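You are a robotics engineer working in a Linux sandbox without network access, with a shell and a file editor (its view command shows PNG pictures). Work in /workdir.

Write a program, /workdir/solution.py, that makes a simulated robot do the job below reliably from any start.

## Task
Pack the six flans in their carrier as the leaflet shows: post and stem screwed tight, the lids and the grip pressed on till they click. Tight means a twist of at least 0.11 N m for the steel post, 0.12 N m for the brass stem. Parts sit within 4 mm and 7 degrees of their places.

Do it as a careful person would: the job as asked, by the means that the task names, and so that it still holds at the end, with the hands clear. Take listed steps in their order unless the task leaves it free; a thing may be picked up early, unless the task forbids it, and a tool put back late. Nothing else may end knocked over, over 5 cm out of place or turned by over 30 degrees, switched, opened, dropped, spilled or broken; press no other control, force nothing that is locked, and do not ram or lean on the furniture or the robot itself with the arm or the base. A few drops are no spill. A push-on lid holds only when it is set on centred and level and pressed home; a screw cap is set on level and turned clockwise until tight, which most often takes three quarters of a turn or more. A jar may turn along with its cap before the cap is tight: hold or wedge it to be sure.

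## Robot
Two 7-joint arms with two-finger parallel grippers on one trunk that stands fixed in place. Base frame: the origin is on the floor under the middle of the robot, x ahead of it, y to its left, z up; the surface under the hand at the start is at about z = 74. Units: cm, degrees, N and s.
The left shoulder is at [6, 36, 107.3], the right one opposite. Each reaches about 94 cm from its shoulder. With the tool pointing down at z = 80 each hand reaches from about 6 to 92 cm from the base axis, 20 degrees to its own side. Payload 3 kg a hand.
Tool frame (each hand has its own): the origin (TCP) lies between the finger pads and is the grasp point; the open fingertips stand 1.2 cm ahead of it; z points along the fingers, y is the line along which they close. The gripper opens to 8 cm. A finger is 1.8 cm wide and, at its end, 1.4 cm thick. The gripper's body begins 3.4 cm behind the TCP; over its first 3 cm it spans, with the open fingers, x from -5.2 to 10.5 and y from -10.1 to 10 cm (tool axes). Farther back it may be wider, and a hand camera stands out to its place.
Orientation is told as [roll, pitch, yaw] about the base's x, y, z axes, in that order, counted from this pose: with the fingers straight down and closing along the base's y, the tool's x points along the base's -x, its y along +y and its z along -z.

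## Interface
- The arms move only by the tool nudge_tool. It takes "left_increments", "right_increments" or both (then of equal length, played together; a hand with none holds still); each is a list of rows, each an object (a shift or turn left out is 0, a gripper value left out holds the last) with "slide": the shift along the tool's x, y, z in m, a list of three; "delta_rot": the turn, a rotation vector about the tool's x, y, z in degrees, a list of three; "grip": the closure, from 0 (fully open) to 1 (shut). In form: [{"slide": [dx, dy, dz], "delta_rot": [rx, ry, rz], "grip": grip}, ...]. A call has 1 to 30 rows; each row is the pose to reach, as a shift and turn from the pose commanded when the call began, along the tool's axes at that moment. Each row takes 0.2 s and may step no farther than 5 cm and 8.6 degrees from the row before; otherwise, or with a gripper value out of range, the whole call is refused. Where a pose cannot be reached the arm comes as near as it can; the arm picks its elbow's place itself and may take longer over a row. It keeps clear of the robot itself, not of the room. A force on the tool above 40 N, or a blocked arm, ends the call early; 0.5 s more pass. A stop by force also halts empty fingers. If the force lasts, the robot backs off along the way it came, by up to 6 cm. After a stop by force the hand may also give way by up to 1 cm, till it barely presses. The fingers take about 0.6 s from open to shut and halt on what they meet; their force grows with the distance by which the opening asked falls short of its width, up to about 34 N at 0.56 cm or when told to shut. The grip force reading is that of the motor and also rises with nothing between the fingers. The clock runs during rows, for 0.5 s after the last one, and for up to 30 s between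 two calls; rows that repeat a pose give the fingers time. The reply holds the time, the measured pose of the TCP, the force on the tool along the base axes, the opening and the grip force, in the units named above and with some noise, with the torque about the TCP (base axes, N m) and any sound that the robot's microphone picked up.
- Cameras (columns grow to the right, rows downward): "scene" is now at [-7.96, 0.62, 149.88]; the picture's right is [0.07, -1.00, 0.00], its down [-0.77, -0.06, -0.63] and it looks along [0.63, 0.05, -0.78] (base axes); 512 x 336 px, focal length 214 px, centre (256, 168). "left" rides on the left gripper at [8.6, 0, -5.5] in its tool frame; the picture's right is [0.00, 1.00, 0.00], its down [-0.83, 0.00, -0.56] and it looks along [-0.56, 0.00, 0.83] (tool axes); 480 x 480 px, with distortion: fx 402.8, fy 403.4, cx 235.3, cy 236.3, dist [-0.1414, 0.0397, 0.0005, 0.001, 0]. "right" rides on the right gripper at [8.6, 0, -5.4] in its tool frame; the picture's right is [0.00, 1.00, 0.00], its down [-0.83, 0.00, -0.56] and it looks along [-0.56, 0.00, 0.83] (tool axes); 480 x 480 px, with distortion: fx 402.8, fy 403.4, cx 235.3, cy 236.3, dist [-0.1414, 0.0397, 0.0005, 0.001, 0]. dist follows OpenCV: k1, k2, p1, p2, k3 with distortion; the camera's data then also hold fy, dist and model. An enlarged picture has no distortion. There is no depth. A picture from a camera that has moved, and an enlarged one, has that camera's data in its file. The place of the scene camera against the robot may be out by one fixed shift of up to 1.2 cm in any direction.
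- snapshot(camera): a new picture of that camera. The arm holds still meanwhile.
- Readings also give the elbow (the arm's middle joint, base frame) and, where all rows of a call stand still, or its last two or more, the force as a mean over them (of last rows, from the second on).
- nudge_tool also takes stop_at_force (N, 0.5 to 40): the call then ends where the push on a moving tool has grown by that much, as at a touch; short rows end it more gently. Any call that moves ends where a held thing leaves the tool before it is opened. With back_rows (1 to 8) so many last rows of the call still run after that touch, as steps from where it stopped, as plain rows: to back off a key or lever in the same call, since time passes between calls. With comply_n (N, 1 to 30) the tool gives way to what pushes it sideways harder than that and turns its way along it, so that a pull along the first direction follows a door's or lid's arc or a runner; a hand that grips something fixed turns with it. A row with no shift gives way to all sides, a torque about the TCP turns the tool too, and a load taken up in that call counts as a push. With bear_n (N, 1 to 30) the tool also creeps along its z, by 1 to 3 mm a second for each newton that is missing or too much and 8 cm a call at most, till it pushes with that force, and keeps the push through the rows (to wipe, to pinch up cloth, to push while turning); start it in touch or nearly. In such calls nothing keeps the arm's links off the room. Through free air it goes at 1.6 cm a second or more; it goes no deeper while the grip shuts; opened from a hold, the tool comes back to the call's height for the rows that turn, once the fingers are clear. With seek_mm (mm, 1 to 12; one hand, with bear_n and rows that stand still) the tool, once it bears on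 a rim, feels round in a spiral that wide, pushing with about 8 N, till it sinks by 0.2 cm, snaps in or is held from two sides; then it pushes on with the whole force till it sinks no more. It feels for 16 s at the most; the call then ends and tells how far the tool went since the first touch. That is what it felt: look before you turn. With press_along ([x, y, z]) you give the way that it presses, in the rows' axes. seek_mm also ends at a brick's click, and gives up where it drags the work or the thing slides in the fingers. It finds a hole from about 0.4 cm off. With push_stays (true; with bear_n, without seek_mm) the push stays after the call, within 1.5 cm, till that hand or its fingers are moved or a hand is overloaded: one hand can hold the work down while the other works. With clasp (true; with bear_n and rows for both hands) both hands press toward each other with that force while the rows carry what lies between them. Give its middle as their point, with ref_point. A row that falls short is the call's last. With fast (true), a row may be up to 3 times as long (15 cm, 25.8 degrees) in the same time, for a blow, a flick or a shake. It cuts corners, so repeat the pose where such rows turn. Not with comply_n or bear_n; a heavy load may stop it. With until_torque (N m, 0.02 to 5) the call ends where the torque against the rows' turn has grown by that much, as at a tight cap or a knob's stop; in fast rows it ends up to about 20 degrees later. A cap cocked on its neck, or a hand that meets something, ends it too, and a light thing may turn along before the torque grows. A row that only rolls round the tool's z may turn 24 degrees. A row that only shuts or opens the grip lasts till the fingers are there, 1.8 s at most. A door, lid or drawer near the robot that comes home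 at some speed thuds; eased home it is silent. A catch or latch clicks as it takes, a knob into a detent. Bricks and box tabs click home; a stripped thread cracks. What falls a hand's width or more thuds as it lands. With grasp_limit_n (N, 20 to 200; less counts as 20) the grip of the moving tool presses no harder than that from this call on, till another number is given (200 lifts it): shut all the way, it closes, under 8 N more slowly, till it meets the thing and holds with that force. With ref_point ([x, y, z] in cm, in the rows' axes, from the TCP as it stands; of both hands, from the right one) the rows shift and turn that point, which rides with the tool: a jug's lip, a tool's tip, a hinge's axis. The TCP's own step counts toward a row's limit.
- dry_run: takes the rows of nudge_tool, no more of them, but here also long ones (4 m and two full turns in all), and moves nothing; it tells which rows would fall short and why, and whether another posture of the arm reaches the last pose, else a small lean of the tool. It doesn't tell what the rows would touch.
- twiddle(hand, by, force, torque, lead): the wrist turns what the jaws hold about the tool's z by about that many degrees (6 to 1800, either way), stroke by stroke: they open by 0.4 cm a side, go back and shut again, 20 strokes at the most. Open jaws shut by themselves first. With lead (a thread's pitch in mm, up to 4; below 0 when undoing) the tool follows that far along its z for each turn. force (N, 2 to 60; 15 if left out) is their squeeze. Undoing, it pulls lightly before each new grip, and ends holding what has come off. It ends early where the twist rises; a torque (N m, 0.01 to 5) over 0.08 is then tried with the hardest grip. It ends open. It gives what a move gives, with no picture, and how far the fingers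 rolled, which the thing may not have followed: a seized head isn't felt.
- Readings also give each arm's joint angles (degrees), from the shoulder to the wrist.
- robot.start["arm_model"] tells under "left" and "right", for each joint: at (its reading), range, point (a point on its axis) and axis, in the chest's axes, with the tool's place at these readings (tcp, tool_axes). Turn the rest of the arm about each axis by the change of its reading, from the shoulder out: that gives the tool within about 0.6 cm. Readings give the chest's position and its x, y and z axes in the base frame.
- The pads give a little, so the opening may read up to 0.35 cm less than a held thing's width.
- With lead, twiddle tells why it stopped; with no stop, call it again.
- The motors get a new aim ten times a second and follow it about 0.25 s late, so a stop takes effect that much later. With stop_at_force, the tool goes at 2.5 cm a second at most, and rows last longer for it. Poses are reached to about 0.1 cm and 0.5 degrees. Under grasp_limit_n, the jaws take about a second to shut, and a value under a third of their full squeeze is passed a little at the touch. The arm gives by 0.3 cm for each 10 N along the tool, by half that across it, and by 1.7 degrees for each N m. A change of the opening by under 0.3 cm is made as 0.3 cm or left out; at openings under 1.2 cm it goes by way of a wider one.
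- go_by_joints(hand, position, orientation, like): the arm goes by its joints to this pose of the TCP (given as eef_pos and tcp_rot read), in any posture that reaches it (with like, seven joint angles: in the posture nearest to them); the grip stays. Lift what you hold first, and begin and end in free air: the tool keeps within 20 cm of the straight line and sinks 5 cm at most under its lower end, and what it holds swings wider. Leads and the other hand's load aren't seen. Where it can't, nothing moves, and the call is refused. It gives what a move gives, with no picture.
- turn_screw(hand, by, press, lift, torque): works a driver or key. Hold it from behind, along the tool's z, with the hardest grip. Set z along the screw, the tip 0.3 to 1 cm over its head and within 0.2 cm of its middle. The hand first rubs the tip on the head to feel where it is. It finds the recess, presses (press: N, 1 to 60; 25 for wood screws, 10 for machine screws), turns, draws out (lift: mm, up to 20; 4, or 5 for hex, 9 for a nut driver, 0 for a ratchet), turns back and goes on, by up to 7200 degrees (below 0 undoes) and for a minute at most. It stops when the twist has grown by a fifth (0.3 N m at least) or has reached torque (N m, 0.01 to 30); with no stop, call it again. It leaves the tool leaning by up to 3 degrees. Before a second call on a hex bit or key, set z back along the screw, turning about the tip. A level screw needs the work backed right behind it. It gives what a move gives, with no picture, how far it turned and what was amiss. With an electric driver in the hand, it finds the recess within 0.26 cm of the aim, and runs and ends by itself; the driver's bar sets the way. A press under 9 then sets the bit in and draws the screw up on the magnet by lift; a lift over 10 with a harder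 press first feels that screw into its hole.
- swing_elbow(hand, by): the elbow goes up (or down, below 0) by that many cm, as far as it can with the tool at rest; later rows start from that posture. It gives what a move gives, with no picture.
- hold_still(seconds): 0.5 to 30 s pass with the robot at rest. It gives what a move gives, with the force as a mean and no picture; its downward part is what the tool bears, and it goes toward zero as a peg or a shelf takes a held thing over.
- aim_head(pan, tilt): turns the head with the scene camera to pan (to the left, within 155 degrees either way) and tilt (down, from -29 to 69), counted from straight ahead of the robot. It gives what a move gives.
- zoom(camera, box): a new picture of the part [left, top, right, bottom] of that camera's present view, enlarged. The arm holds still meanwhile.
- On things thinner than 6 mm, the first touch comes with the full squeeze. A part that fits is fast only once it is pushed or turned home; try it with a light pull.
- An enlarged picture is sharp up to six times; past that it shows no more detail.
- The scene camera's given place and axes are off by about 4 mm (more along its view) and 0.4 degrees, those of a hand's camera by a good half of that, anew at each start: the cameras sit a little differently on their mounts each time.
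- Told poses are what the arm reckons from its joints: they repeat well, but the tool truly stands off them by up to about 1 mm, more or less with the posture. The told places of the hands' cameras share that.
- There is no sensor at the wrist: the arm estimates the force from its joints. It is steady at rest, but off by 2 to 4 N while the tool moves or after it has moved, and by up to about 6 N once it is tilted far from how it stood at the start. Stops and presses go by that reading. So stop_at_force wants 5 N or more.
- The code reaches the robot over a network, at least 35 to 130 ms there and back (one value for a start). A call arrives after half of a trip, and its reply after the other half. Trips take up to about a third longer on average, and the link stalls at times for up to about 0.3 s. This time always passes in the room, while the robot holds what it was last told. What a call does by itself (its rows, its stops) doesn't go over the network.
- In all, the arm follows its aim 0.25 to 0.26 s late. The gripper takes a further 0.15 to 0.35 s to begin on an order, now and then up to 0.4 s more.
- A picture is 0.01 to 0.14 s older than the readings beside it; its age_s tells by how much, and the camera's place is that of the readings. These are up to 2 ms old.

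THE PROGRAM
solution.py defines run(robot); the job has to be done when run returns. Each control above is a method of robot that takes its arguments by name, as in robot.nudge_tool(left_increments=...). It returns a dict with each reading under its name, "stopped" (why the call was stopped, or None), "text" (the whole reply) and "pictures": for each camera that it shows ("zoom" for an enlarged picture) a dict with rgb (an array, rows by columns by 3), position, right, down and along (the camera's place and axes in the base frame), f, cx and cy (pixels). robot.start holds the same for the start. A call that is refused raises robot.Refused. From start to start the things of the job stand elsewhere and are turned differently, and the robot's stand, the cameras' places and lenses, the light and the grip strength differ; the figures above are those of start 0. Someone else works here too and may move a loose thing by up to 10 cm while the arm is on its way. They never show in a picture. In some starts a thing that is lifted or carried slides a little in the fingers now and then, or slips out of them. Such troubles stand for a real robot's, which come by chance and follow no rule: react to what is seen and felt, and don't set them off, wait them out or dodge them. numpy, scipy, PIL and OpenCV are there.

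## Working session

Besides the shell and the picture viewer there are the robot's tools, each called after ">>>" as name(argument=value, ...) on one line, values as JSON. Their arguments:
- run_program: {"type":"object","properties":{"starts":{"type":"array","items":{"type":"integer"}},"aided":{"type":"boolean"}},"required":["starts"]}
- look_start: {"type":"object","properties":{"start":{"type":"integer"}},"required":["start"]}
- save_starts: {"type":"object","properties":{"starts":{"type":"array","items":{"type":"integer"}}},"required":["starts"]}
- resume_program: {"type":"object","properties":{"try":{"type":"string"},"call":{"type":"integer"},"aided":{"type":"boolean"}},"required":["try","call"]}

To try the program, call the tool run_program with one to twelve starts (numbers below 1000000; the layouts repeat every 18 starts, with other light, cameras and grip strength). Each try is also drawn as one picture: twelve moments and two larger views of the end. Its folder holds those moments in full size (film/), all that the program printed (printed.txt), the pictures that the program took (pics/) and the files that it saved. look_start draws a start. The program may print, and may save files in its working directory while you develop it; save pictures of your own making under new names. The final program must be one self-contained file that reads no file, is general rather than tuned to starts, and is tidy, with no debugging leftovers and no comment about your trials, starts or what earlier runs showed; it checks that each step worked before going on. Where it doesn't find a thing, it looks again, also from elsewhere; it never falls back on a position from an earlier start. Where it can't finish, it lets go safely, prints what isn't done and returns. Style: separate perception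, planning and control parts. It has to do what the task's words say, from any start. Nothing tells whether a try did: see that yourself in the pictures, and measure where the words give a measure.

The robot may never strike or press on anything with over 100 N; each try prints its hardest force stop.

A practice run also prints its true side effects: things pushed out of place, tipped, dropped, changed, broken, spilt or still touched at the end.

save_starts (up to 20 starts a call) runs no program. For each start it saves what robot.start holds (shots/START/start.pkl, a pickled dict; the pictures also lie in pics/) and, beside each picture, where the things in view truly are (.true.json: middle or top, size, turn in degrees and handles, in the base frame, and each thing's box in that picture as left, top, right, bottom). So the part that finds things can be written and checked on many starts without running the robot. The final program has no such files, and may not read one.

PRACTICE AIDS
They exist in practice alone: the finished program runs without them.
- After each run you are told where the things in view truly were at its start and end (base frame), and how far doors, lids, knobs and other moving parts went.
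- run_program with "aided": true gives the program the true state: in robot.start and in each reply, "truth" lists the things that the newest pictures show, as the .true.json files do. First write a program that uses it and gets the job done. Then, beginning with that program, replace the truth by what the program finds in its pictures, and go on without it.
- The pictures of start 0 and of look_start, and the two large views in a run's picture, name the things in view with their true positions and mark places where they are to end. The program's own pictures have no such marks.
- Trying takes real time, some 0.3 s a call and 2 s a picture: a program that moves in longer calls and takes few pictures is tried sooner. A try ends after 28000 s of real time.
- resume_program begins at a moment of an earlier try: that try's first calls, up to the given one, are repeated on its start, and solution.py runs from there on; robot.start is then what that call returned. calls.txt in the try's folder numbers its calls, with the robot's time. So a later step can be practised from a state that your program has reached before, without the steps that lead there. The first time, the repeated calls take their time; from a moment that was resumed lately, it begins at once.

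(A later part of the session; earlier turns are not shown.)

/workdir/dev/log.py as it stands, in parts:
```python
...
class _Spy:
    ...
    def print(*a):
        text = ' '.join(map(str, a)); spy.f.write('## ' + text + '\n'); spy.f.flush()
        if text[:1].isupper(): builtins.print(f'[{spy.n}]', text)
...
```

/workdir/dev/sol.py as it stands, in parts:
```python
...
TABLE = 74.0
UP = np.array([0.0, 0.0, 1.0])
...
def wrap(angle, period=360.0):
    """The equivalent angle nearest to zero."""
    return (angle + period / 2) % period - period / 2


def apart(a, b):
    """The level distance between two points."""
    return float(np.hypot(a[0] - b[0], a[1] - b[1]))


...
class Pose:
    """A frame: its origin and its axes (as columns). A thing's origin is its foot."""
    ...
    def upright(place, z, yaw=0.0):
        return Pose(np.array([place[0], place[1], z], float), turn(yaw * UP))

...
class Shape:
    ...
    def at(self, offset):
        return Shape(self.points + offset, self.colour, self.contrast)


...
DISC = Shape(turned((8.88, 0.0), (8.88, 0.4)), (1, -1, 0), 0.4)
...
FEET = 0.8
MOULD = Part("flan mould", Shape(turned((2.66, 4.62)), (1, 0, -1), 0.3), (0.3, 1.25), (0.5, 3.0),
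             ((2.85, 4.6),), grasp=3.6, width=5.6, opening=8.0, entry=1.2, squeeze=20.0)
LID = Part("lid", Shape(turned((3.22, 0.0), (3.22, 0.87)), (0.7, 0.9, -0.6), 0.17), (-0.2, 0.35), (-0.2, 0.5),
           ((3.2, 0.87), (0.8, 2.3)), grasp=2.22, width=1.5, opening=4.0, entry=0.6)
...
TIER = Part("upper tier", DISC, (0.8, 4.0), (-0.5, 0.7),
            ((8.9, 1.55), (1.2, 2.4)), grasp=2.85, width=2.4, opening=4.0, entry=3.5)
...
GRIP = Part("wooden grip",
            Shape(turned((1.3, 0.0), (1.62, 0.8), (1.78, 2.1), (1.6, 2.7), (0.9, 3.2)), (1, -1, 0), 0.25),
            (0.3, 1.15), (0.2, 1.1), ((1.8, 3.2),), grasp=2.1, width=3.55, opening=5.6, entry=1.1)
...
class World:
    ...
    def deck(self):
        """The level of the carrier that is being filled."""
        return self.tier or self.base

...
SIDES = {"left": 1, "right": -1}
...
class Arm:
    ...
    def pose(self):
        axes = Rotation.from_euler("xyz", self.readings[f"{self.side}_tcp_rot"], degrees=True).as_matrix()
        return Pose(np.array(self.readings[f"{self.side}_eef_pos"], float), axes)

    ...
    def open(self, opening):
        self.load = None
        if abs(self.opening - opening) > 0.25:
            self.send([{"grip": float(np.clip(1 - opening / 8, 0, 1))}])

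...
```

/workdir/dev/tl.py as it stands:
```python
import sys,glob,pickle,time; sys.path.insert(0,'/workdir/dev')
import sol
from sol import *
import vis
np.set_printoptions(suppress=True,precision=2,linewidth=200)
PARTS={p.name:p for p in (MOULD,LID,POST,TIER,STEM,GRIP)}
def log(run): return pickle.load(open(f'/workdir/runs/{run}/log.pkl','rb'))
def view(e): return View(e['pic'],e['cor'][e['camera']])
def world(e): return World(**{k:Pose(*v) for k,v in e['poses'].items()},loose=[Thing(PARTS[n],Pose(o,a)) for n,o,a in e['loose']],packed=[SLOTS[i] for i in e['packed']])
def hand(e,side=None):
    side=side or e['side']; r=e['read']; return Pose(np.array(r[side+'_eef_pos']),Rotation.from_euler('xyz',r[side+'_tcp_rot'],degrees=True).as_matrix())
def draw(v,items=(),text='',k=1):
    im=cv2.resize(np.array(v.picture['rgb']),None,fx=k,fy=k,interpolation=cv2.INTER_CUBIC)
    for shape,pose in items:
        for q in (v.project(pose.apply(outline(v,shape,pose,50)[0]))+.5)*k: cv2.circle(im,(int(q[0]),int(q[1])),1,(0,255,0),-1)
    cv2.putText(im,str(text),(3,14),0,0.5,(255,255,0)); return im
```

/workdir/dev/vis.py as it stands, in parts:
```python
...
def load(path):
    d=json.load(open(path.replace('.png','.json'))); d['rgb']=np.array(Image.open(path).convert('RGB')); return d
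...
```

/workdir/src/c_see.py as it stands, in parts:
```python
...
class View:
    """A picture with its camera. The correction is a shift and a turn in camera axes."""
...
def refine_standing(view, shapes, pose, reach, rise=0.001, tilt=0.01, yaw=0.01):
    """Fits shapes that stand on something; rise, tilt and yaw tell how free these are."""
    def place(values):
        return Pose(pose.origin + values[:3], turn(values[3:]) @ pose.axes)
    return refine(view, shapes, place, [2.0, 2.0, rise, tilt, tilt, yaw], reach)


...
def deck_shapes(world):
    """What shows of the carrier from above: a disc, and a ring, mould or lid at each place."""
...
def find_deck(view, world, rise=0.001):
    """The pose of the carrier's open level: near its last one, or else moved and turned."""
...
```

```bash
cd /workdir && cat > dev/t7.py <<'E'
exec(open('dev/tl.py').read())
L=log('013_start30'); ims=[]
for e in L:
    if e['n']<=33: print(e['n'],[t['centre'] for t in e['truth'] if apart(t['centre'],(75,5.7))<3 or 'base' in t['name']],end='; ')
print()
for e in L:
    if not e['load'] and e['camera']!='scene' and e['stack'][-2] in('pick','calibrate_hand'):
        v=view(e); w=world(e); H=hand(e)
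        t=min(e['truth'],key=lambda t:apart(H.origin,t['centre']))
        p=[p for p in (MOULD,LID,GRIP,TIER) if p.name.split()[-1]==t['name'].split()[-1]]
        sh=p[0].shape if p else DISC.at(FEET*UP) if 'base' in t['name'] else None
        if not sh: continue
        v=View(e['pic'],L[-1]['cor'][e['camera']])
        f=refine_standing(v,[sh],Pose.upright(t['centre'],TABLE),0.6,rise=1.0)
        print(e['n'],e['camera'],t['name'],(f.pose.origin-[*t['centre'][:2],TABLE])@H.axes,f.support,e['read'][e['camera']+'_joint angles'] if e['camera']+'_joint angles' in e['read'] else '')
E
python dev/t7.py; ls runs/013_start30/pics | head -30; cat runs/013_start30/pics/*33*left*.json | head -c 900
```

```text
4 [[60.0, 5.0, 75.4], [74.6, 5.8, 76.3]]; 5 [[60.0, 5.0, 75.4], [74.6, 5.8, 76.3]]; 6 [[60.0, 5.0, 75.4], [74.6, 5.8, 76.3]]; 7 [[60.0, 5.0, 75.4], [74.6, 5.8, 76.3]]; 8 [[60.0, 5.0, 75.4], [74.6, 5.8, 76.3]]; 9 [[60.0, 5.0, 75.4], [74.6, 5.8, 76.3]]; 10 [[60.0, 5.0, 75.4], [74.6, 5.8, 76.3]]; 11 [[60.0, 5.0, 75.4], [74.6, 5.8, 76.3]]; 14 [[60.0, 5.0, 75.4], [74.6, 5.8, 76.3]]; 16 [[60.0, 5.0, 75.4], [74.6, 5.8, 76.3]]; 18 [[60.0, 5.0, 75.4], [74.6, 5.8, 76.3]]; 23 [[60.0, 5.0, 75.4], [74.6, 5.8, 76.3]]; 25 [[60.0, 5.0, 75.4], [74.6, 5.8, 76.3]]; 27 [[60.0, 5.0, 75.4], [74.6, 5.8, 76.3]]; 28 [[60.0, 5.0, 75.4], [74.6, 5.8, 76.3]]; 33 [[60.0, 5.0, 75.4], [74.6, 5.8, 76.3]]; 
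14 left flan carrier base [ 0.08  0.1  -0.02] [0.8] [16.8, 26.8, 14.1, 112.5, -9.3, 41.5, 71.2]
16 left flan carrier base [-0.1   0.05 -0.01] [0.71] [-0.6, 31.4, 32.1, 110.3, -22.6, 44.6, -31.5]
18 left flan carrier base [-0.01 -0.14  0.01] [0.72] [-16.3, 39.8, 50.6, 109.0, -40.0, 50.5, -130.4]
23 right flan carrier base [ 0.14 -0.07 -0.04] [0.75] [26.3, 36.0, 12.5, 96.8, -9.7, 47.9, 70.8]
25 right flan carrier base [-0.08 -0.12 -0.01] [0.74] [10.5, 39.7, 30.8, 96.2, -25.1, 51.2, -31.2]
27 right flan carrier base [-0.06  0.14 -0.05] [0.78] [-2.1, 48.5, 48.4, 93.6, -41.7, 57.4, -131.9]
33 left filled flan mould [0.09 0.15 0.26] [1.] [-127.3, -63.4, 133.9, 69.6, 45.2, 64.9, -25.1]
56 right filled flan mould [ 0.08 -0.16 -0.1 ] [1.] [-21.3, 44.1, 46.5, 106.2, -42.3, 48.4, 6.5]
76 right filled flan mould [-0.03 -0.1  -0.14] [1.] [-72.4, 15.5, 95.6, 163.2, -40.5, 23.8, -18.1]
96 right white flan lid [ 0.04 -0.09  0.01] [1.] [-6.3, 27.8, 43.8, 131.4, -36.0, 33.2, 15.3]
120 right filled flan mould [0. 0. 0.] [0.] [-15.3, 59.4, 29.0, 68.0, -29.2, 59.3, -13.8]
147 left white flan lid [0.16 0.11 0.1 ] [1.] [-66.1, -9.9, 99.5, 162.7, 32.3, 18.4, -67.3]
196 left upper flan tier [-0.18 -0.03 -0.09] [0.69] [-38.1, 40.3, 50.5, 108.8, -40.1, 50.4, -27.2]
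197 left upper flan tier [-0.2   0.01 -0.05] [0.7] [-38.1, 40.3, 50.5, 108.8, -40.1, 50.4, -27.2]
220 right filled flan mould [ 0.4  -0.11 -0.4 ] [0.71] [-1.1, 14.3, 3.9, 139.2, -1.3, 26.3, -46.1]
240 right filled flan mould [ 0.01 -0.13 -0.02] [1.] [0.8, 33.5, 7.7, 106.5, -6.5, 40.5, -37.7]
260 right filled flan mould [ 0.52 -0.01 -0.53] [0.67] [5.0, 19.6, 14.9, 131.2, -10.2, 30.4, -42.3]
282 left white flan lid [-0.1   0.04 -0.02] [1.] [-23.6, 54.8, 23.1, 74.2, -23.4, 55.2, -36.2]
305 left white flan lid [-0.01  0.09  0.08] [1.] [-31.9, 13.9, 20.4, 144.4, -13.9, 23.2, -39.2]
328 left white flan lid [0.03 0.   0.06] [1.] [-29.0, -4.8, 31.4, 169.2, -0.4, 18.2, -37.1]
378 left wooden grip [-0.33  0.07  0.17] [0.99] [-13.7, 60.6, 23.3, 63.5, -23.1, 60.1, -39.7]
000_left.json
000_left.png
000_right.json
000_right.png
000_scene.json
000_scene.png
005_scene.json
005_scene.png
006_zoom.json
006_zoom.png
007_zoom.json
007_zoom.png
008_scene.json
008_scene.png
009_zoom.json
009_zoom.png
010_zoom.json
010_zoom.png
011_zoom.json
011_zoom.png
012_zoom.json
012_zoom.png
016_left.json
016_left.png
019_left.json
019_left.png
021_left.json
021_left.png
029_right.json
029_right.png
{"position": [59.2, 12.03, 95.57], "right": [0.6731, 0.7395, -0.0005], "down": [0.6103, -0.5551, 0.5652], "along": [0.4177, -0.3807, -0.825], "f": 402.8, "cx": 235.3, "cy": 236.3, "fy": 403.4, "dist": [-0.1414, 0.0397, 0.0005, 0.001, 0], "model": "radial", "age_s": 0.125}
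```

```bash
cd /workdir && cat > dev/t8.py <<'E'
exec(open('dev/tl.py').read())
S=pickle.load(open(glob.glob('shots/*/start.pkl')[0],'rb'))
for side in SIDES:
    m=S['arm_model'][side]; print(side, {k:(v if k!='joints' else '') for k,v in m.items()} if isinstance(m,dict) else m)
    for j in m['joints']: print('  ',j)
for run in sorted(glob.glob('runs/013_*'))+['runs/012_start20']:
  out=[]
  for e in log(run[5:]):
    if e['camera']!='scene':
        q=e['read'][e['camera']+'_joint angles']
        if abs(q[0])>90 or abs(q[2])>110: out.append((e['n'],e['camera'][0],[round(x) for x in q[:3]]))
  print(run,len(out),out[::max(1,len(out)//3)])
E
python dev/t8.py; awk '$1>=36 && $1<=43' runs/013_start23/trace.txt | cut -c1-300
```

```text
left {'at': [10.71, 12.22, 5.52, 107.83, -1.37, 59.91, 16.78], 'range': [[-164.0, 164.0], [-99.0, 99.0], [-164.0, 164.0], [6.0, 174.0], [-164.0, 164.0], [-33.0, 179.0], [-209.0, 119.0]], 'point': [[6.0, 36.0, 0.0], [6.0, 36.0, 0.0], [12.57, 34.76, 30.88], [20.31, 32.49, 29.15], [56.16, 21.89, 17.1], [56.16, 21.89, 17.1], [64.6, 19.34, 6.41]], 'axis': [[0.0, 0.0, -1.0], [0.1858, 0.9826, 0.0], [-0.208, 0.0393, -0.9773], [0.2772, 0.9606, -0.0203], [-0.8293, 0.2499, 0.4998], [0.2888, 0.9574, 0.0004], [-0.0018, 0.0001, 1.0]], 'slides': [False, False, False, False, False, False, False], 'tcp': [64.62, 19.34, -3.59], 'tool_axes': [[-1.0, 0.0001, -0.0018], [0.0001, 1.0, -0.0001], [0.0018, -0.0001, -1.0]]}
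36 t55.5 n  R 3 p[60.04, -9.5, 86.94] r[-0.2, 0.0, 70.1] F[1.3, 0.2, -0.8] w5.59 HELD mould [-0.01  0.04 -1.24] tilt0
37 t57.5 n  R 7 p[69.78, 6.17, 87.02] r[-0.3, 0.3, 77.9] F[1.2, -2.3, 1.0] w5.59 HELD mould [ 0.04 -0.01 -1.22] tilt0
38 t57.5 snapshot {'camera': 'right'}
39 t58.9 n  R 2 p[74.97, 5.89, 87.03] r[0.2, -0.2, 77.8] F[0.4, -0.4, -0.6] w5.59 | right hand out of reach, approached as far as the arm can: row 2 (row 2: the arm is stretched; short by 0.5 cm and 0.0 degrees) HELD mould [ 0.01 -0.03 -1.23] tilt0
40 t59.9 n  R 3 p[75.0, 5.83, 83.81] r[0.0, -0.2, 78.4] F[1.9, -1.6, -1.1] w5.59 | right hand out of reach, approached as far as the arm can: row 2 (row 2: the arm is stretched; short by 1.1 cm and 0.0 degrees) HELD mould [ 0.06  0.01 -1.21] tilt0
41 t60.7 n  R 2 p[74.93, 5.81, 82.92] r[0.1, -0.1, 77.9] F[3.4, 0.2, 0.7] w5.59 | right hand out of reach, approached as far as the arm can: row 1 (row 1: the arm is stretched; short by 0.7 cm and 0.0 degrees) HELD mould [-0.02  0.03 -1.22] tilt0
42 t61.5 n  R 1 p[74.95, 5.79, 82.48] r[0.1, -0.2, 77.9] F[2.4, -0.4, -0.1] w5.59 | right hand out of reach, approached as far as the arm can: row 1 (row 1: the arm is stretched; short by 1.9 cm and 0.0 degrees) HELD mould [-0.    0.05 -1.18] tilt0Traceback (most recent call last):
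  File "/workdir/dev/t8.py", line 5, in <module>
    for j in m['joints']: print('  ',j)
             ~^^^^^^^^^^
KeyError: 'joints'
```

```bash
cd /workdir && cat > dev/t8.py <<'E'
exec(open('dev/tl.py').read())
import json
for d in sorted(glob.glob('shots/*'),key=lambda d:int(d.split('/')[1])):
    f=glob.glob(d+'/**/*scene*.true.json',recursive=True)
    T=json.load(open(f[0])); T=T if isinstance(T,list) else T.get('things',T)
    g=lambda n:[(t['centre'][:2],t['yaw']) for t in T if n in t['name']]
    print(d[6:],'base',*g('base'),'tier',*g('tier'),'post',*g('post'),'stem',*g('stem'),'grip',*g('grip'))
for run in sorted(glob.glob('runs/013_*'))+['runs/012_start20']:
  out=[]
  for e in log(run[5:]):
    if e['camera']!='scene':
        q=e['read'][e['camera']+'_joint angles']
        if abs(q[0])>90 or abs(q[2])>110: out.append((e['n'],e['camera'][0],[round(x) for x in q[:3]]))
  print(run,len(out),out[::max(1,len(out)//3)])
E
python dev/t8.py
```

```text
0 base ([52.5, 4.3], 171.0) tier ([68.9, 29.9], -79.0) post ([73.6, -5.9], -82.0) stem ([74.5, -12.3], -82.0) grip ([66.4, 3.4], 94.0)
1 base ([60.1, -6.0], 4.0) tier ([69.0, 21.5], -90.0) post ([74.1, -17.6], -83.0) stem ([74.9, -24.0], -83.0) grip ([40.2, -3.4], 81.0)
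2 base ([58.8, -1.3], -83.0) tier ([69.0, 21.5], -90.0) post ([75.6, -12.0], -90.0) stem ([75.6, -18.4], -90.0) grip ([53.6, -15.5], 67.0)
3 base ([54.6, -5.1], -94.0) tier ([69.7, 16.5], -90.0) post ([77.0, -20.3], -91.0) stem ([76.9, -26.7], -91.0) grip ([74.3, -12.0], 173.0)
4 base ([63.4, -4.7], -90.0) tier ([76.8, 15.6], -92.0) post ([79.9, -15.3], -84.0) stem ([80.6, -21.6], -84.0) grip ([77.7, 0.8], -23.0)
5 base ([69.7, 6.2], -92.0) tier ([74.0, 26.5], -90.0) post ([78.6, -7.5], -85.0) stem ([79.2, -13.9], -85.0) grip ([86.8, -16.2], 170.0)
6 base ([60.0, -10.0], -90.0) tier ([69.4, 12.2], -91.0) post ([76.0, -21.8], -95.0) stem ([75.4, -28.2], -95.0) grip ([77.3, -10.9], -13.0)
7 base ([60.7, 0.8], -90.0) tier ([64.4, 25.4], -93.0) post ([76.1, -13.4], -86.0) stem ([76.6, -19.7], -86.0) grip ([66.6, -16.3], -6.0)
8 base ([70.3, 6.1], -89.0) tier ([66.8, 28.8], -81.0) post ([62.1, -18.2], -81.0) stem ([63.1, -24.5], -81.0) grip ([41.3, -7.4], 17.0)
9 base ([66.5, 10.6], -5.0) tier ([74.4, 31.9], -88.0) post ([78.3, -4.6], -106.0) stem ([76.6, -10.7], -106.0) grip ([81.8, 3.8], 69.0)
10 base ([44.1, 9.0], -33.0) tier ([69.5, 22.9], -87.0) post ([76.1, -13.1], -84.0) stem ([76.7, -19.5], -84.0) grip ([67.6, -16.2], -177.0)
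11 base ([65.0, -5.0], -90.0) tier ([72.5, 16.4], -91.0) post ([75.1, -27.4], -102.0) stem ([73.8, -33.7], -102.0) grip ([79.6, -13.6], -61.0)
12 base ([60.0, 5.0], -90.0) tier ([67.5, 27.7], 95.0) post ([75.7, -10.5], -85.0) stem ([76.3, -16.8], -85.0) grip ([82.6, 35.6], -145.0)
13 base ([62.1, -4.6], -3.0) tier ([70.4, 18.6], -96.0) post ([76.5, -19.6], -95.0) stem ([75.9, -26.0], -95.0) grip ([56.0, 10.8], 155.0)
14 base ([64.0, -13.8], -89.0) tier ([74.3, 11.9], -74.0) post ([78.8, -17.4], -84.0) stem ([79.5, -23.8], -84.0) grip ([79.1, -9.5], -25.0)
15 base ([61.3, 10.7], -92.0) tier ([70.4, 33.2], -87.0) post ([76.2, 4.3], -84.0) stem ([76.9, -2.0], -84.0) grip ([75.7, 18.6], 68.0)
16 base ([65.0, -5.0], -90.0) tier ([73.9, 14.9], -93.0) post ([81.8, -17.1], -89.0) stem ([81.9, -23.5], -89.0) grip ([78.3, -9.1], 107.0)
17 base ([48.7, -10.2], 174.0) tier ([68.7, 11.8], -88.0) post ([76.9, -14.5], -90.0) stem ([76.8, -20.9], -90.0) grip ([66.4, -11.6], -97.0)
runs/013_start21 0 []
runs/013_start22 4 [(149, 'l', [-94, -18, 125]), (156, 'l', [-111, -51, 137]), (159, 'l', [-109, -55, 140]), (168, 'l', [-110, -48, 134])]
runs/013_start23 0 []
runs/013_start24 0 []
runs/013_start25 1 [(295, 'l', [-91, 51, 73])]
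runs/013_start26 0 []
runs/013_start27 7 [(324, 'l', [-113, -38, 127]), (335, 'l', [-111, -35, 124]), (346, 'l', [-105, -49, 113]), (361, 'l', [-104, -46, 111])]
runs/013_start28 3 [(354, 'l', [-86, 15, 117]), (357, 'l', [-82, -16, 123]), (366, 'l', [-80, 17, 116])]
runs/013_start29 0 []
runs/013_start30 7 [(33, 'l', [-127, -63, 134]), (44, 'l', [-114, -55, 134]), (154, 'l', [-105, -41, 130]), (167, 'l', [-102, -37, 127])]
runs/012_start20 4 [(151, 'l', [-140, -44, 133]), (158, 'l', [-100, -46, 128]), (164, 'l', [-98, -52, 131]), (173, 'l', [-98, -43, 125])]
```

```bash
cd /workdir && awk '$1>=28 && $1<=33' runs/013_start22/trace.txt | cut -c1-220; echo; awk '$1>=185 && $1<=193' runs/013_start24/trace.txt | cut -c1-220; echo; grep -B3 -A1 -h 'left the tool\|MOVED' runs/012*/trace.txt | cut -c1-250 | head -40
```

```text
28 t43.9 snapshot {'camera': 'scene'}
29 t48.9 n  R 18 p[59.35, -18.76, 88.1] r[0.1, 0.2, 49.9] F[-1.1, 0.6, 0.3] w8.0
30 t49.8 n  R 1 p[59.28, -18.83, 84.63] r[0.0, 0.2, 50.1] F[-1.5, -1.0, 0.9] w8.0 MOVED filled flan mould by>=2.9 to [56.1, -18.4, 76.3] yaw-100.0 tilt0
31 t49.8 snapshot {'camera': 'right'}
32 t51.3 n  R 3 p[59.22, -18.95, 89.59] r[0.1, 0.2, 50.1] F[-0.9, 0.1, 0.0] w8.0 MOVED filled flan mould by>=2.9 to [50.4, -17.4, 76.3] yaw-100.0 tilt0
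33 t52.8 n  R 4 p[59.24, -19.01, 102.99] r[0.2, 0.1, 50.1] F[-0.6, 0.1, 0.4] w8.0

185 t339.2 snapshot {'camera': 'right'}
186 t340.7 n  R 1g p[59.9, -10.03, 90.98] r[0.0, -0.5, 89.8] F[0.1, -0.3, 0.6] w5.62
187 t343.3 n  R 10 p[77.49, -10.71, 91.07] r[0.0, -0.2, 20.1] F[-1.1, -1.3, 1.8] w5.62
188 t344.4 n  R 2 p[77.56, -11.01, 83.04] r[0.0, 0.1, 20.0] F[-0.8, -1.3, -0.2] w5.62
189 t344.4 snapshot {'camera': 'right'}
190 t345.5 n  R 2 p[77.45, -10.88, 79.24] r[0.0, 0.1, 20.0] F[-0.7, -1.2, 1.6] w5.62 MOVED wooden grip by>=5.8 to [77.1, -5.1, 75.6] yaw-13.0 tilt0
191 t347.4 n {'stop_at_force': 6.0} R 7 p[77.33, -10.88, 76.03] r[0.0, 0.2, 20.0] F[0.4, -2.1, 1.5] w5.62 MOVED wooden grip by>=0.8 to [77.1, -4.3, 75.6] yaw-13.0 tilt0
192 t349.0 n {'grasp_limit_n': 200.0} R 1g p[77.34, -10.86, 76.08] r[0.0, 0.1, 20.0] F[0.8, -2.3, 0.5] w0.0
193 t350.2 n  R 1g p[77.34, -10.86, 76.08] r[0.0, 0.1, 20.0] F[0.7, -2.3, 0.4] w4.0

235 t409.9 n  L 14 p[45.26, 51.98, 103.08] r[-0.1, 0.0, -0.3] F[1.0, 0.4, 0.5] w3.67
236 t411.1 n  R 1g p[45.03, -52.03, 103.0] r[-0.3, -0.2, 0.1] F[-0.8, -0.6, -0.4] w7.96
237 t414.4 n  R 10 p[65.3, -22.32, 103.0] r[-0.2, 0.0, 59.9] F[-0.8, -0.6, 0.1] w7.96
238 t416.7 n  R 5 p[65.32, -22.08, 84.62] r[0.2, 0.2, 59.9] F[-0.9, 0.2, -1.1] w7.96 MOVED filled flan mould by>=7.7 to [71.5, -26.8, 76.3] yaw96.0 tilt0
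239 t416.7 snapshot {'camera': 'right'}
--
240 t418.0 n  R 3 p[65.33, -22.08, 89.64] r[0.2, 0.2, 59.9] F[-0.6, -0.3, -1.5] w7.96
241 t419.5 n  R 4 p[65.25, -22.06, 103.02] r[-0.2, 0.0, 59.9] F[-2.6, 0.0, 0.2] w7.96
242 t422.9 n  R 10 p[45.23, -51.98, 103.01] r[0.0, 0.2, 0.3] F[-2.1, -0.9, -0.2] w7.96
243 t422.9 snapshot {'camera': 'scene'} MOVED white flan lid by>=9.8 to [64.3, -0.8, 80.4] yaw138.0 tilt0
244 t422.9 zoom {'camera': 'scene', 'box': [21, 152, 271, 269]}
245 t422.9 zoom {'camera': 'scene', 'box': [231, 152, 481, 269]} MOVED white flan lid by>=9.8 to [56.4, -6.6, 80.4] yaw-165.0 tilt0
246 t422.9 zoom {'camera': 'scene', 'box': [84, 105, 266, 178]} MOVED white flan lid by>=9.8 to [64.3, -0.8, 80.4] yaw138.0 tilt0
247 t422.9 zoom {'camera': 'scene', 'box': [238, 105, 420, 178]} MOVED white flan lid by>=9.8 to [56.4, -6.6, 80.4] yaw-165.0 tilt0
## flan mould 3 3
--
281 t471.3 n  R 2 p[55.21, 3.15, 95.51] r[0.1, 0.2, 107.1] F[-1.1, -0.1, -2.0] w5.61 HELD mould [ 0.06 -0.01 -1.31] tilt0
282 t472.5 n  R 3 p[55.19, 3.12, 88.48] r[0.0, 0.3, 106.7] F[-1.4, -0.3, -1.0] w5.61 HELD mould [ 0.08 -0.03 -1.28] tilt0
283 t472.5 snapshot {'camera': 'right'}
284 t475.2 n {'stop_at_force': 5.0} R 10 p[55.25, 3.05, 86.35] r[0.1, 0.3, 106.7] F[-0.3, 0.3, 1.1] w5.61 | stopped in row 10 (right hand): the force on the tool changed by as much as was asked; the commanded pose now lies on the row's line, as far a
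## flan mould gap -0.23
--
290 t480.9 n  R 1g p[58.6, -1.37, 99.45] r[0.1, 0.4, 106.7] F[-2.7, 0.8, -0.3] w7.99
291 t484.1 n  R 9 p[84.46, -23.0, 99.57] r[-0.2, -19.1, 89.9] F[-0.4, -1.9, -0.1] w7.99
292 t485.6 n  R 4 p[84.54, -22.78, 85.4] r[0.2, -19.1, 89.8] F[-1.8, 0.1, -1.0] w7.99
293 t485.6 snapshot {'camera': 'right'} MOVED filled flan mould by>=7.5 to [64.3, -0.8, 77.5] yaw-174.0 tilt0
294 t486.7 n  R 2 p[84.62, -21.72, 81.72] r[-0.1, -19.1, 90.0] F[-0.6, -0.7, 0.2] w7.99
--
99 t132.2 n {'stop_at_force': 6.0} R 5 p[60.56, 10.0, 76.22] r[0.0, -0.1, 90.1] F[-0.6, -1.3, 0.7] w3.97
100 t133.4 n {'grasp_limit_n': 200.0} R 1g p[60.56, 9.99, 76.22] r[0.0, -0.1, 90.0] F[-0.5, -1.4, 0.6] w1.46 HELD lid [ 0.11 -0.04 -1.02] tilt0
101 t134.7 n  R 3 p[60.63, 9.91, 78.73] r[0.0, -0.1, 90.0] F[-0.5, -1.8, -0.4] w1.46 HELD lid [ 0.09  0.03 -1.13] tilt0
102 t135.9 n  R 3 p[60.59, 9.9, 85.18] r[0.0, -0.1, 90.0] F[-0.2, 0.0, 0.2] w0.0 | stopped in row 3 (right hand): the held thing left the tool; the commanded pose is now the measured one MOVED white flan lid by>=2.5 to [60.6, 10.0, 75.1] yaw107.0 til
## MISHAP the lid slipped out of the fingers
--
105 t139.8 n  R 4 p[60.6, 9.83, 103.04] r[0.1, -0.2, 90.0] F[-0.1, 0.4, -0.6] w4.01
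106 t143.7 n  R 16 p[44.9, -51.98, 103.01] r[0.0, 0.0, 0.1] F[0.3, -0.4, 0.8] w4.01
107 t143.7 snapshot {'camera': 'scene'}
108 t143.7 zoom {'camera': 'scene', 'box': [55, 153, 269, 253]} MOVED white flan lid by>=54.8 to [80.4, -41.1, 75.1] yaw-173.0 tilt0
109 t143.7 zoom {'camera': 'scene', 'box': [235, 153, 450, 253]}
110 t143.7 zoom {'camera': 'scene', 'box': [109, 112, 265, 175]} MOVED white flan lid by>=54.8 to [80.4, -41.1, 75.1] yaw-173.0 tilt0
```

```bash
cd /workdir && grep 'lid gap' runs/013_start30/trace.txt runs/012_start20/trace.txt runs/013_start27/trace.txt | awk '{printf "%s ", $NF}'; echo; cat > dev/t8.py <<'E'
exec(open('dev/tl.py').read())
R=[]
for run in sorted(glob.glob('runs/013_*'))+['runs/012_start20']:
  for e in log(run[5:]):
    if e['camera']!='scene' and 'sight_deck' in e['stack']:
        v=view(e); w=world(e); H=hand(e)
        t=[t for t in e['truth'] if ('tier' if w.tier else 'base') in t['name']][0]
        last=Pose.upright(w.deck.origin,w.deck.z,w.deck.yaw)
        d=find_deck(v,w)
        f=refine_standing(v,deck_shapes(w),d,0.3,0.3,yaw=5,tilt=2.0 if w.tier else 0.01)
        q=e['read'][e['camera']+'_joint angles']
        R.append(np.r_[len(w.packed),abs(q[2])>110,((d.origin-t['centre'])*[1,1,0]@H.axes)[:2],((f.pose.origin-t['centre'])*[1,1,0]@H.axes)[:2],f.pose.z-last.z,wrap(f.pose.yaw-t['yaw']-90,120),f.support.mean()])
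R=np.array(R)
for name,m in (('low',(R[:,0]<8)&(R[:,1]==0)),('low flipped',(R[:,0]<8)&(R[:,1]==1)),('up',(R[:,0]>=8)&(R[:,1]==0)),('up flipped',(R[:,0]>=8)&(R[:,1]==1))):
    print(name,m.sum()); print('  ',R[m,2:].mean(0)); print('  ',R[m,2:].std(0)); print('  ',np.abs(R[m,2:]).max(0))
for k in range(17): m=R[:,0]==k; print(k,m.sum(),R[m,2:].mean(0),R[m,2:].std(0),R[m,-1].min().round(2))
E
python dev/t8.py
```

```text
0.16 0.14 0.21 0.17 0.1 0.06 0.14 0.13 0.14 0.05 0.12 0.66 0.13 0.14 0.12 0.1 -0.11 0.14 
low 106
   [-0.02 -0.01 -0.02 -0.01 -0.01  0.16  0.69]
   [0.09 0.06 0.09 0.06 0.11 0.5  0.1 ]
   [0.2  0.21 0.21 0.22 0.29 1.29 0.86]
low flipped 8
   [ 0.05  0.05 -0.    0.06  0.13  0.4   0.68]
   [0.05 0.09 0.05 0.11 0.08 0.6  0.12]
   [0.13 0.17 0.1  0.21 0.25 1.22 0.81]
up 130
   [-0.01 -0.    0.    0.   -0.02  0.08  0.7 ]
   [0.08 0.08 0.09 0.08 0.11 0.59 0.1 ]
   [0.26 0.23 0.3  0.24 0.27 3.5  0.86]
up flipped 6
   [ 0.04 -0.05 -0.1   0.01  0.27  0.23  0.65]
   [0.12 0.07 0.04 0.04 0.05 0.55 0.11]
   [0.2  0.14 0.18 0.08 0.35 1.18 0.8 ]
0 10 [-0.04  0.   -0.01 -0.01 -0.16  0.18  0.63] [0.08 0.04 0.07 0.04 0.08 0.16 0.04] 0.56
1 16 [-0.05  0.02 -0.03  0.02 -0.08  0.19  0.71] [0.07 0.05 0.06 0.05 0.09 0.21 0.1 ] 0.51
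2 16 [-0.06  0.02 -0.05  0.02 -0.04  0.1   0.74] [0.06 0.05 0.06 0.05 0.06 0.44 0.09] 0.61
3 16 [-0.04  0.   -0.03  0.   -0.03  0.22  0.69] [0.08 0.05 0.1  0.06 0.09 0.5  0.1 ] 0.56
4 16 [-0.03 -0.02 -0.04 -0.02  0.04  0.17  0.67] [0.07 0.07 0.08 0.07 0.07 0.68 0.11] 0.52
5 16 [ 0.04 -0.03  0.01 -0.02  0.09  0.11  0.66] [0.08 0.07 0.1  0.07 0.1  0.62 0.14] 0.44
6 16 [ 0.04 -0.02  0.01 -0.01  0.09  0.2   0.7 ] [0.09 0.08 0.09 0.08 0.07 0.58 0.08] 0.51
7 8 [-0.03 -0.01 -0.05 -0.01  0.05  0.28  0.73] [0.07 0.07 0.07 0.07 0.07 0.55 0.05] 0.65
8 16 [-0.02 -0.01  0.03 -0.01 -0.16 -0.21  0.73] [0.09 0.05 0.09 0.05 0.05 0.91 0.1 ] 0.46
9 16 [-0.08 -0.02 -0.07 -0.02 -0.04  0.11  0.73] [0.07 0.07 0.07 0.07 0.05 0.41 0.08] 0.55
10 16 [-0.05 -0.04 -0.08 -0.03  0.05 -0.04  0.68] [0.1  0.1  0.1  0.11 0.07 0.64 0.15] 0.36
11 16 [ 0.02  0.    0.03  0.   -0.03  0.35  0.67] [0.06 0.09 0.07 0.09 0.06 0.52 0.11] 0.46
12 16 [0.03 0.03 0.03 0.03 0.03 0.14 0.67] [0.07 0.06 0.07 0.05 0.11 0.6  0.1 ] 0.53
13 16 [ 0.03 -0.02 -0.01 -0.01  0.05  0.08  0.65] [0.07 0.07 0.11 0.06 0.14 0.4  0.11] 0.47
14 16 [ 0.04 -0.04  0.02 -0.01  0.04  0.35  0.69] [0.07 0.08 0.07 0.07 0.14 0.53 0.08] 0.53
15 16 [-0.    0.05  0.01  0.04 -0.02 -0.03  0.72] [0.06 0.07 0.07 0.07 0.09 0.37 0.08] 0.59
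16 8 [ 0.02  0.03  0.03  0.05 -0.03  0.02  0.69] [0.1  0.07 0.1  0.06 0.14 0.33 0.03] 0.65
```

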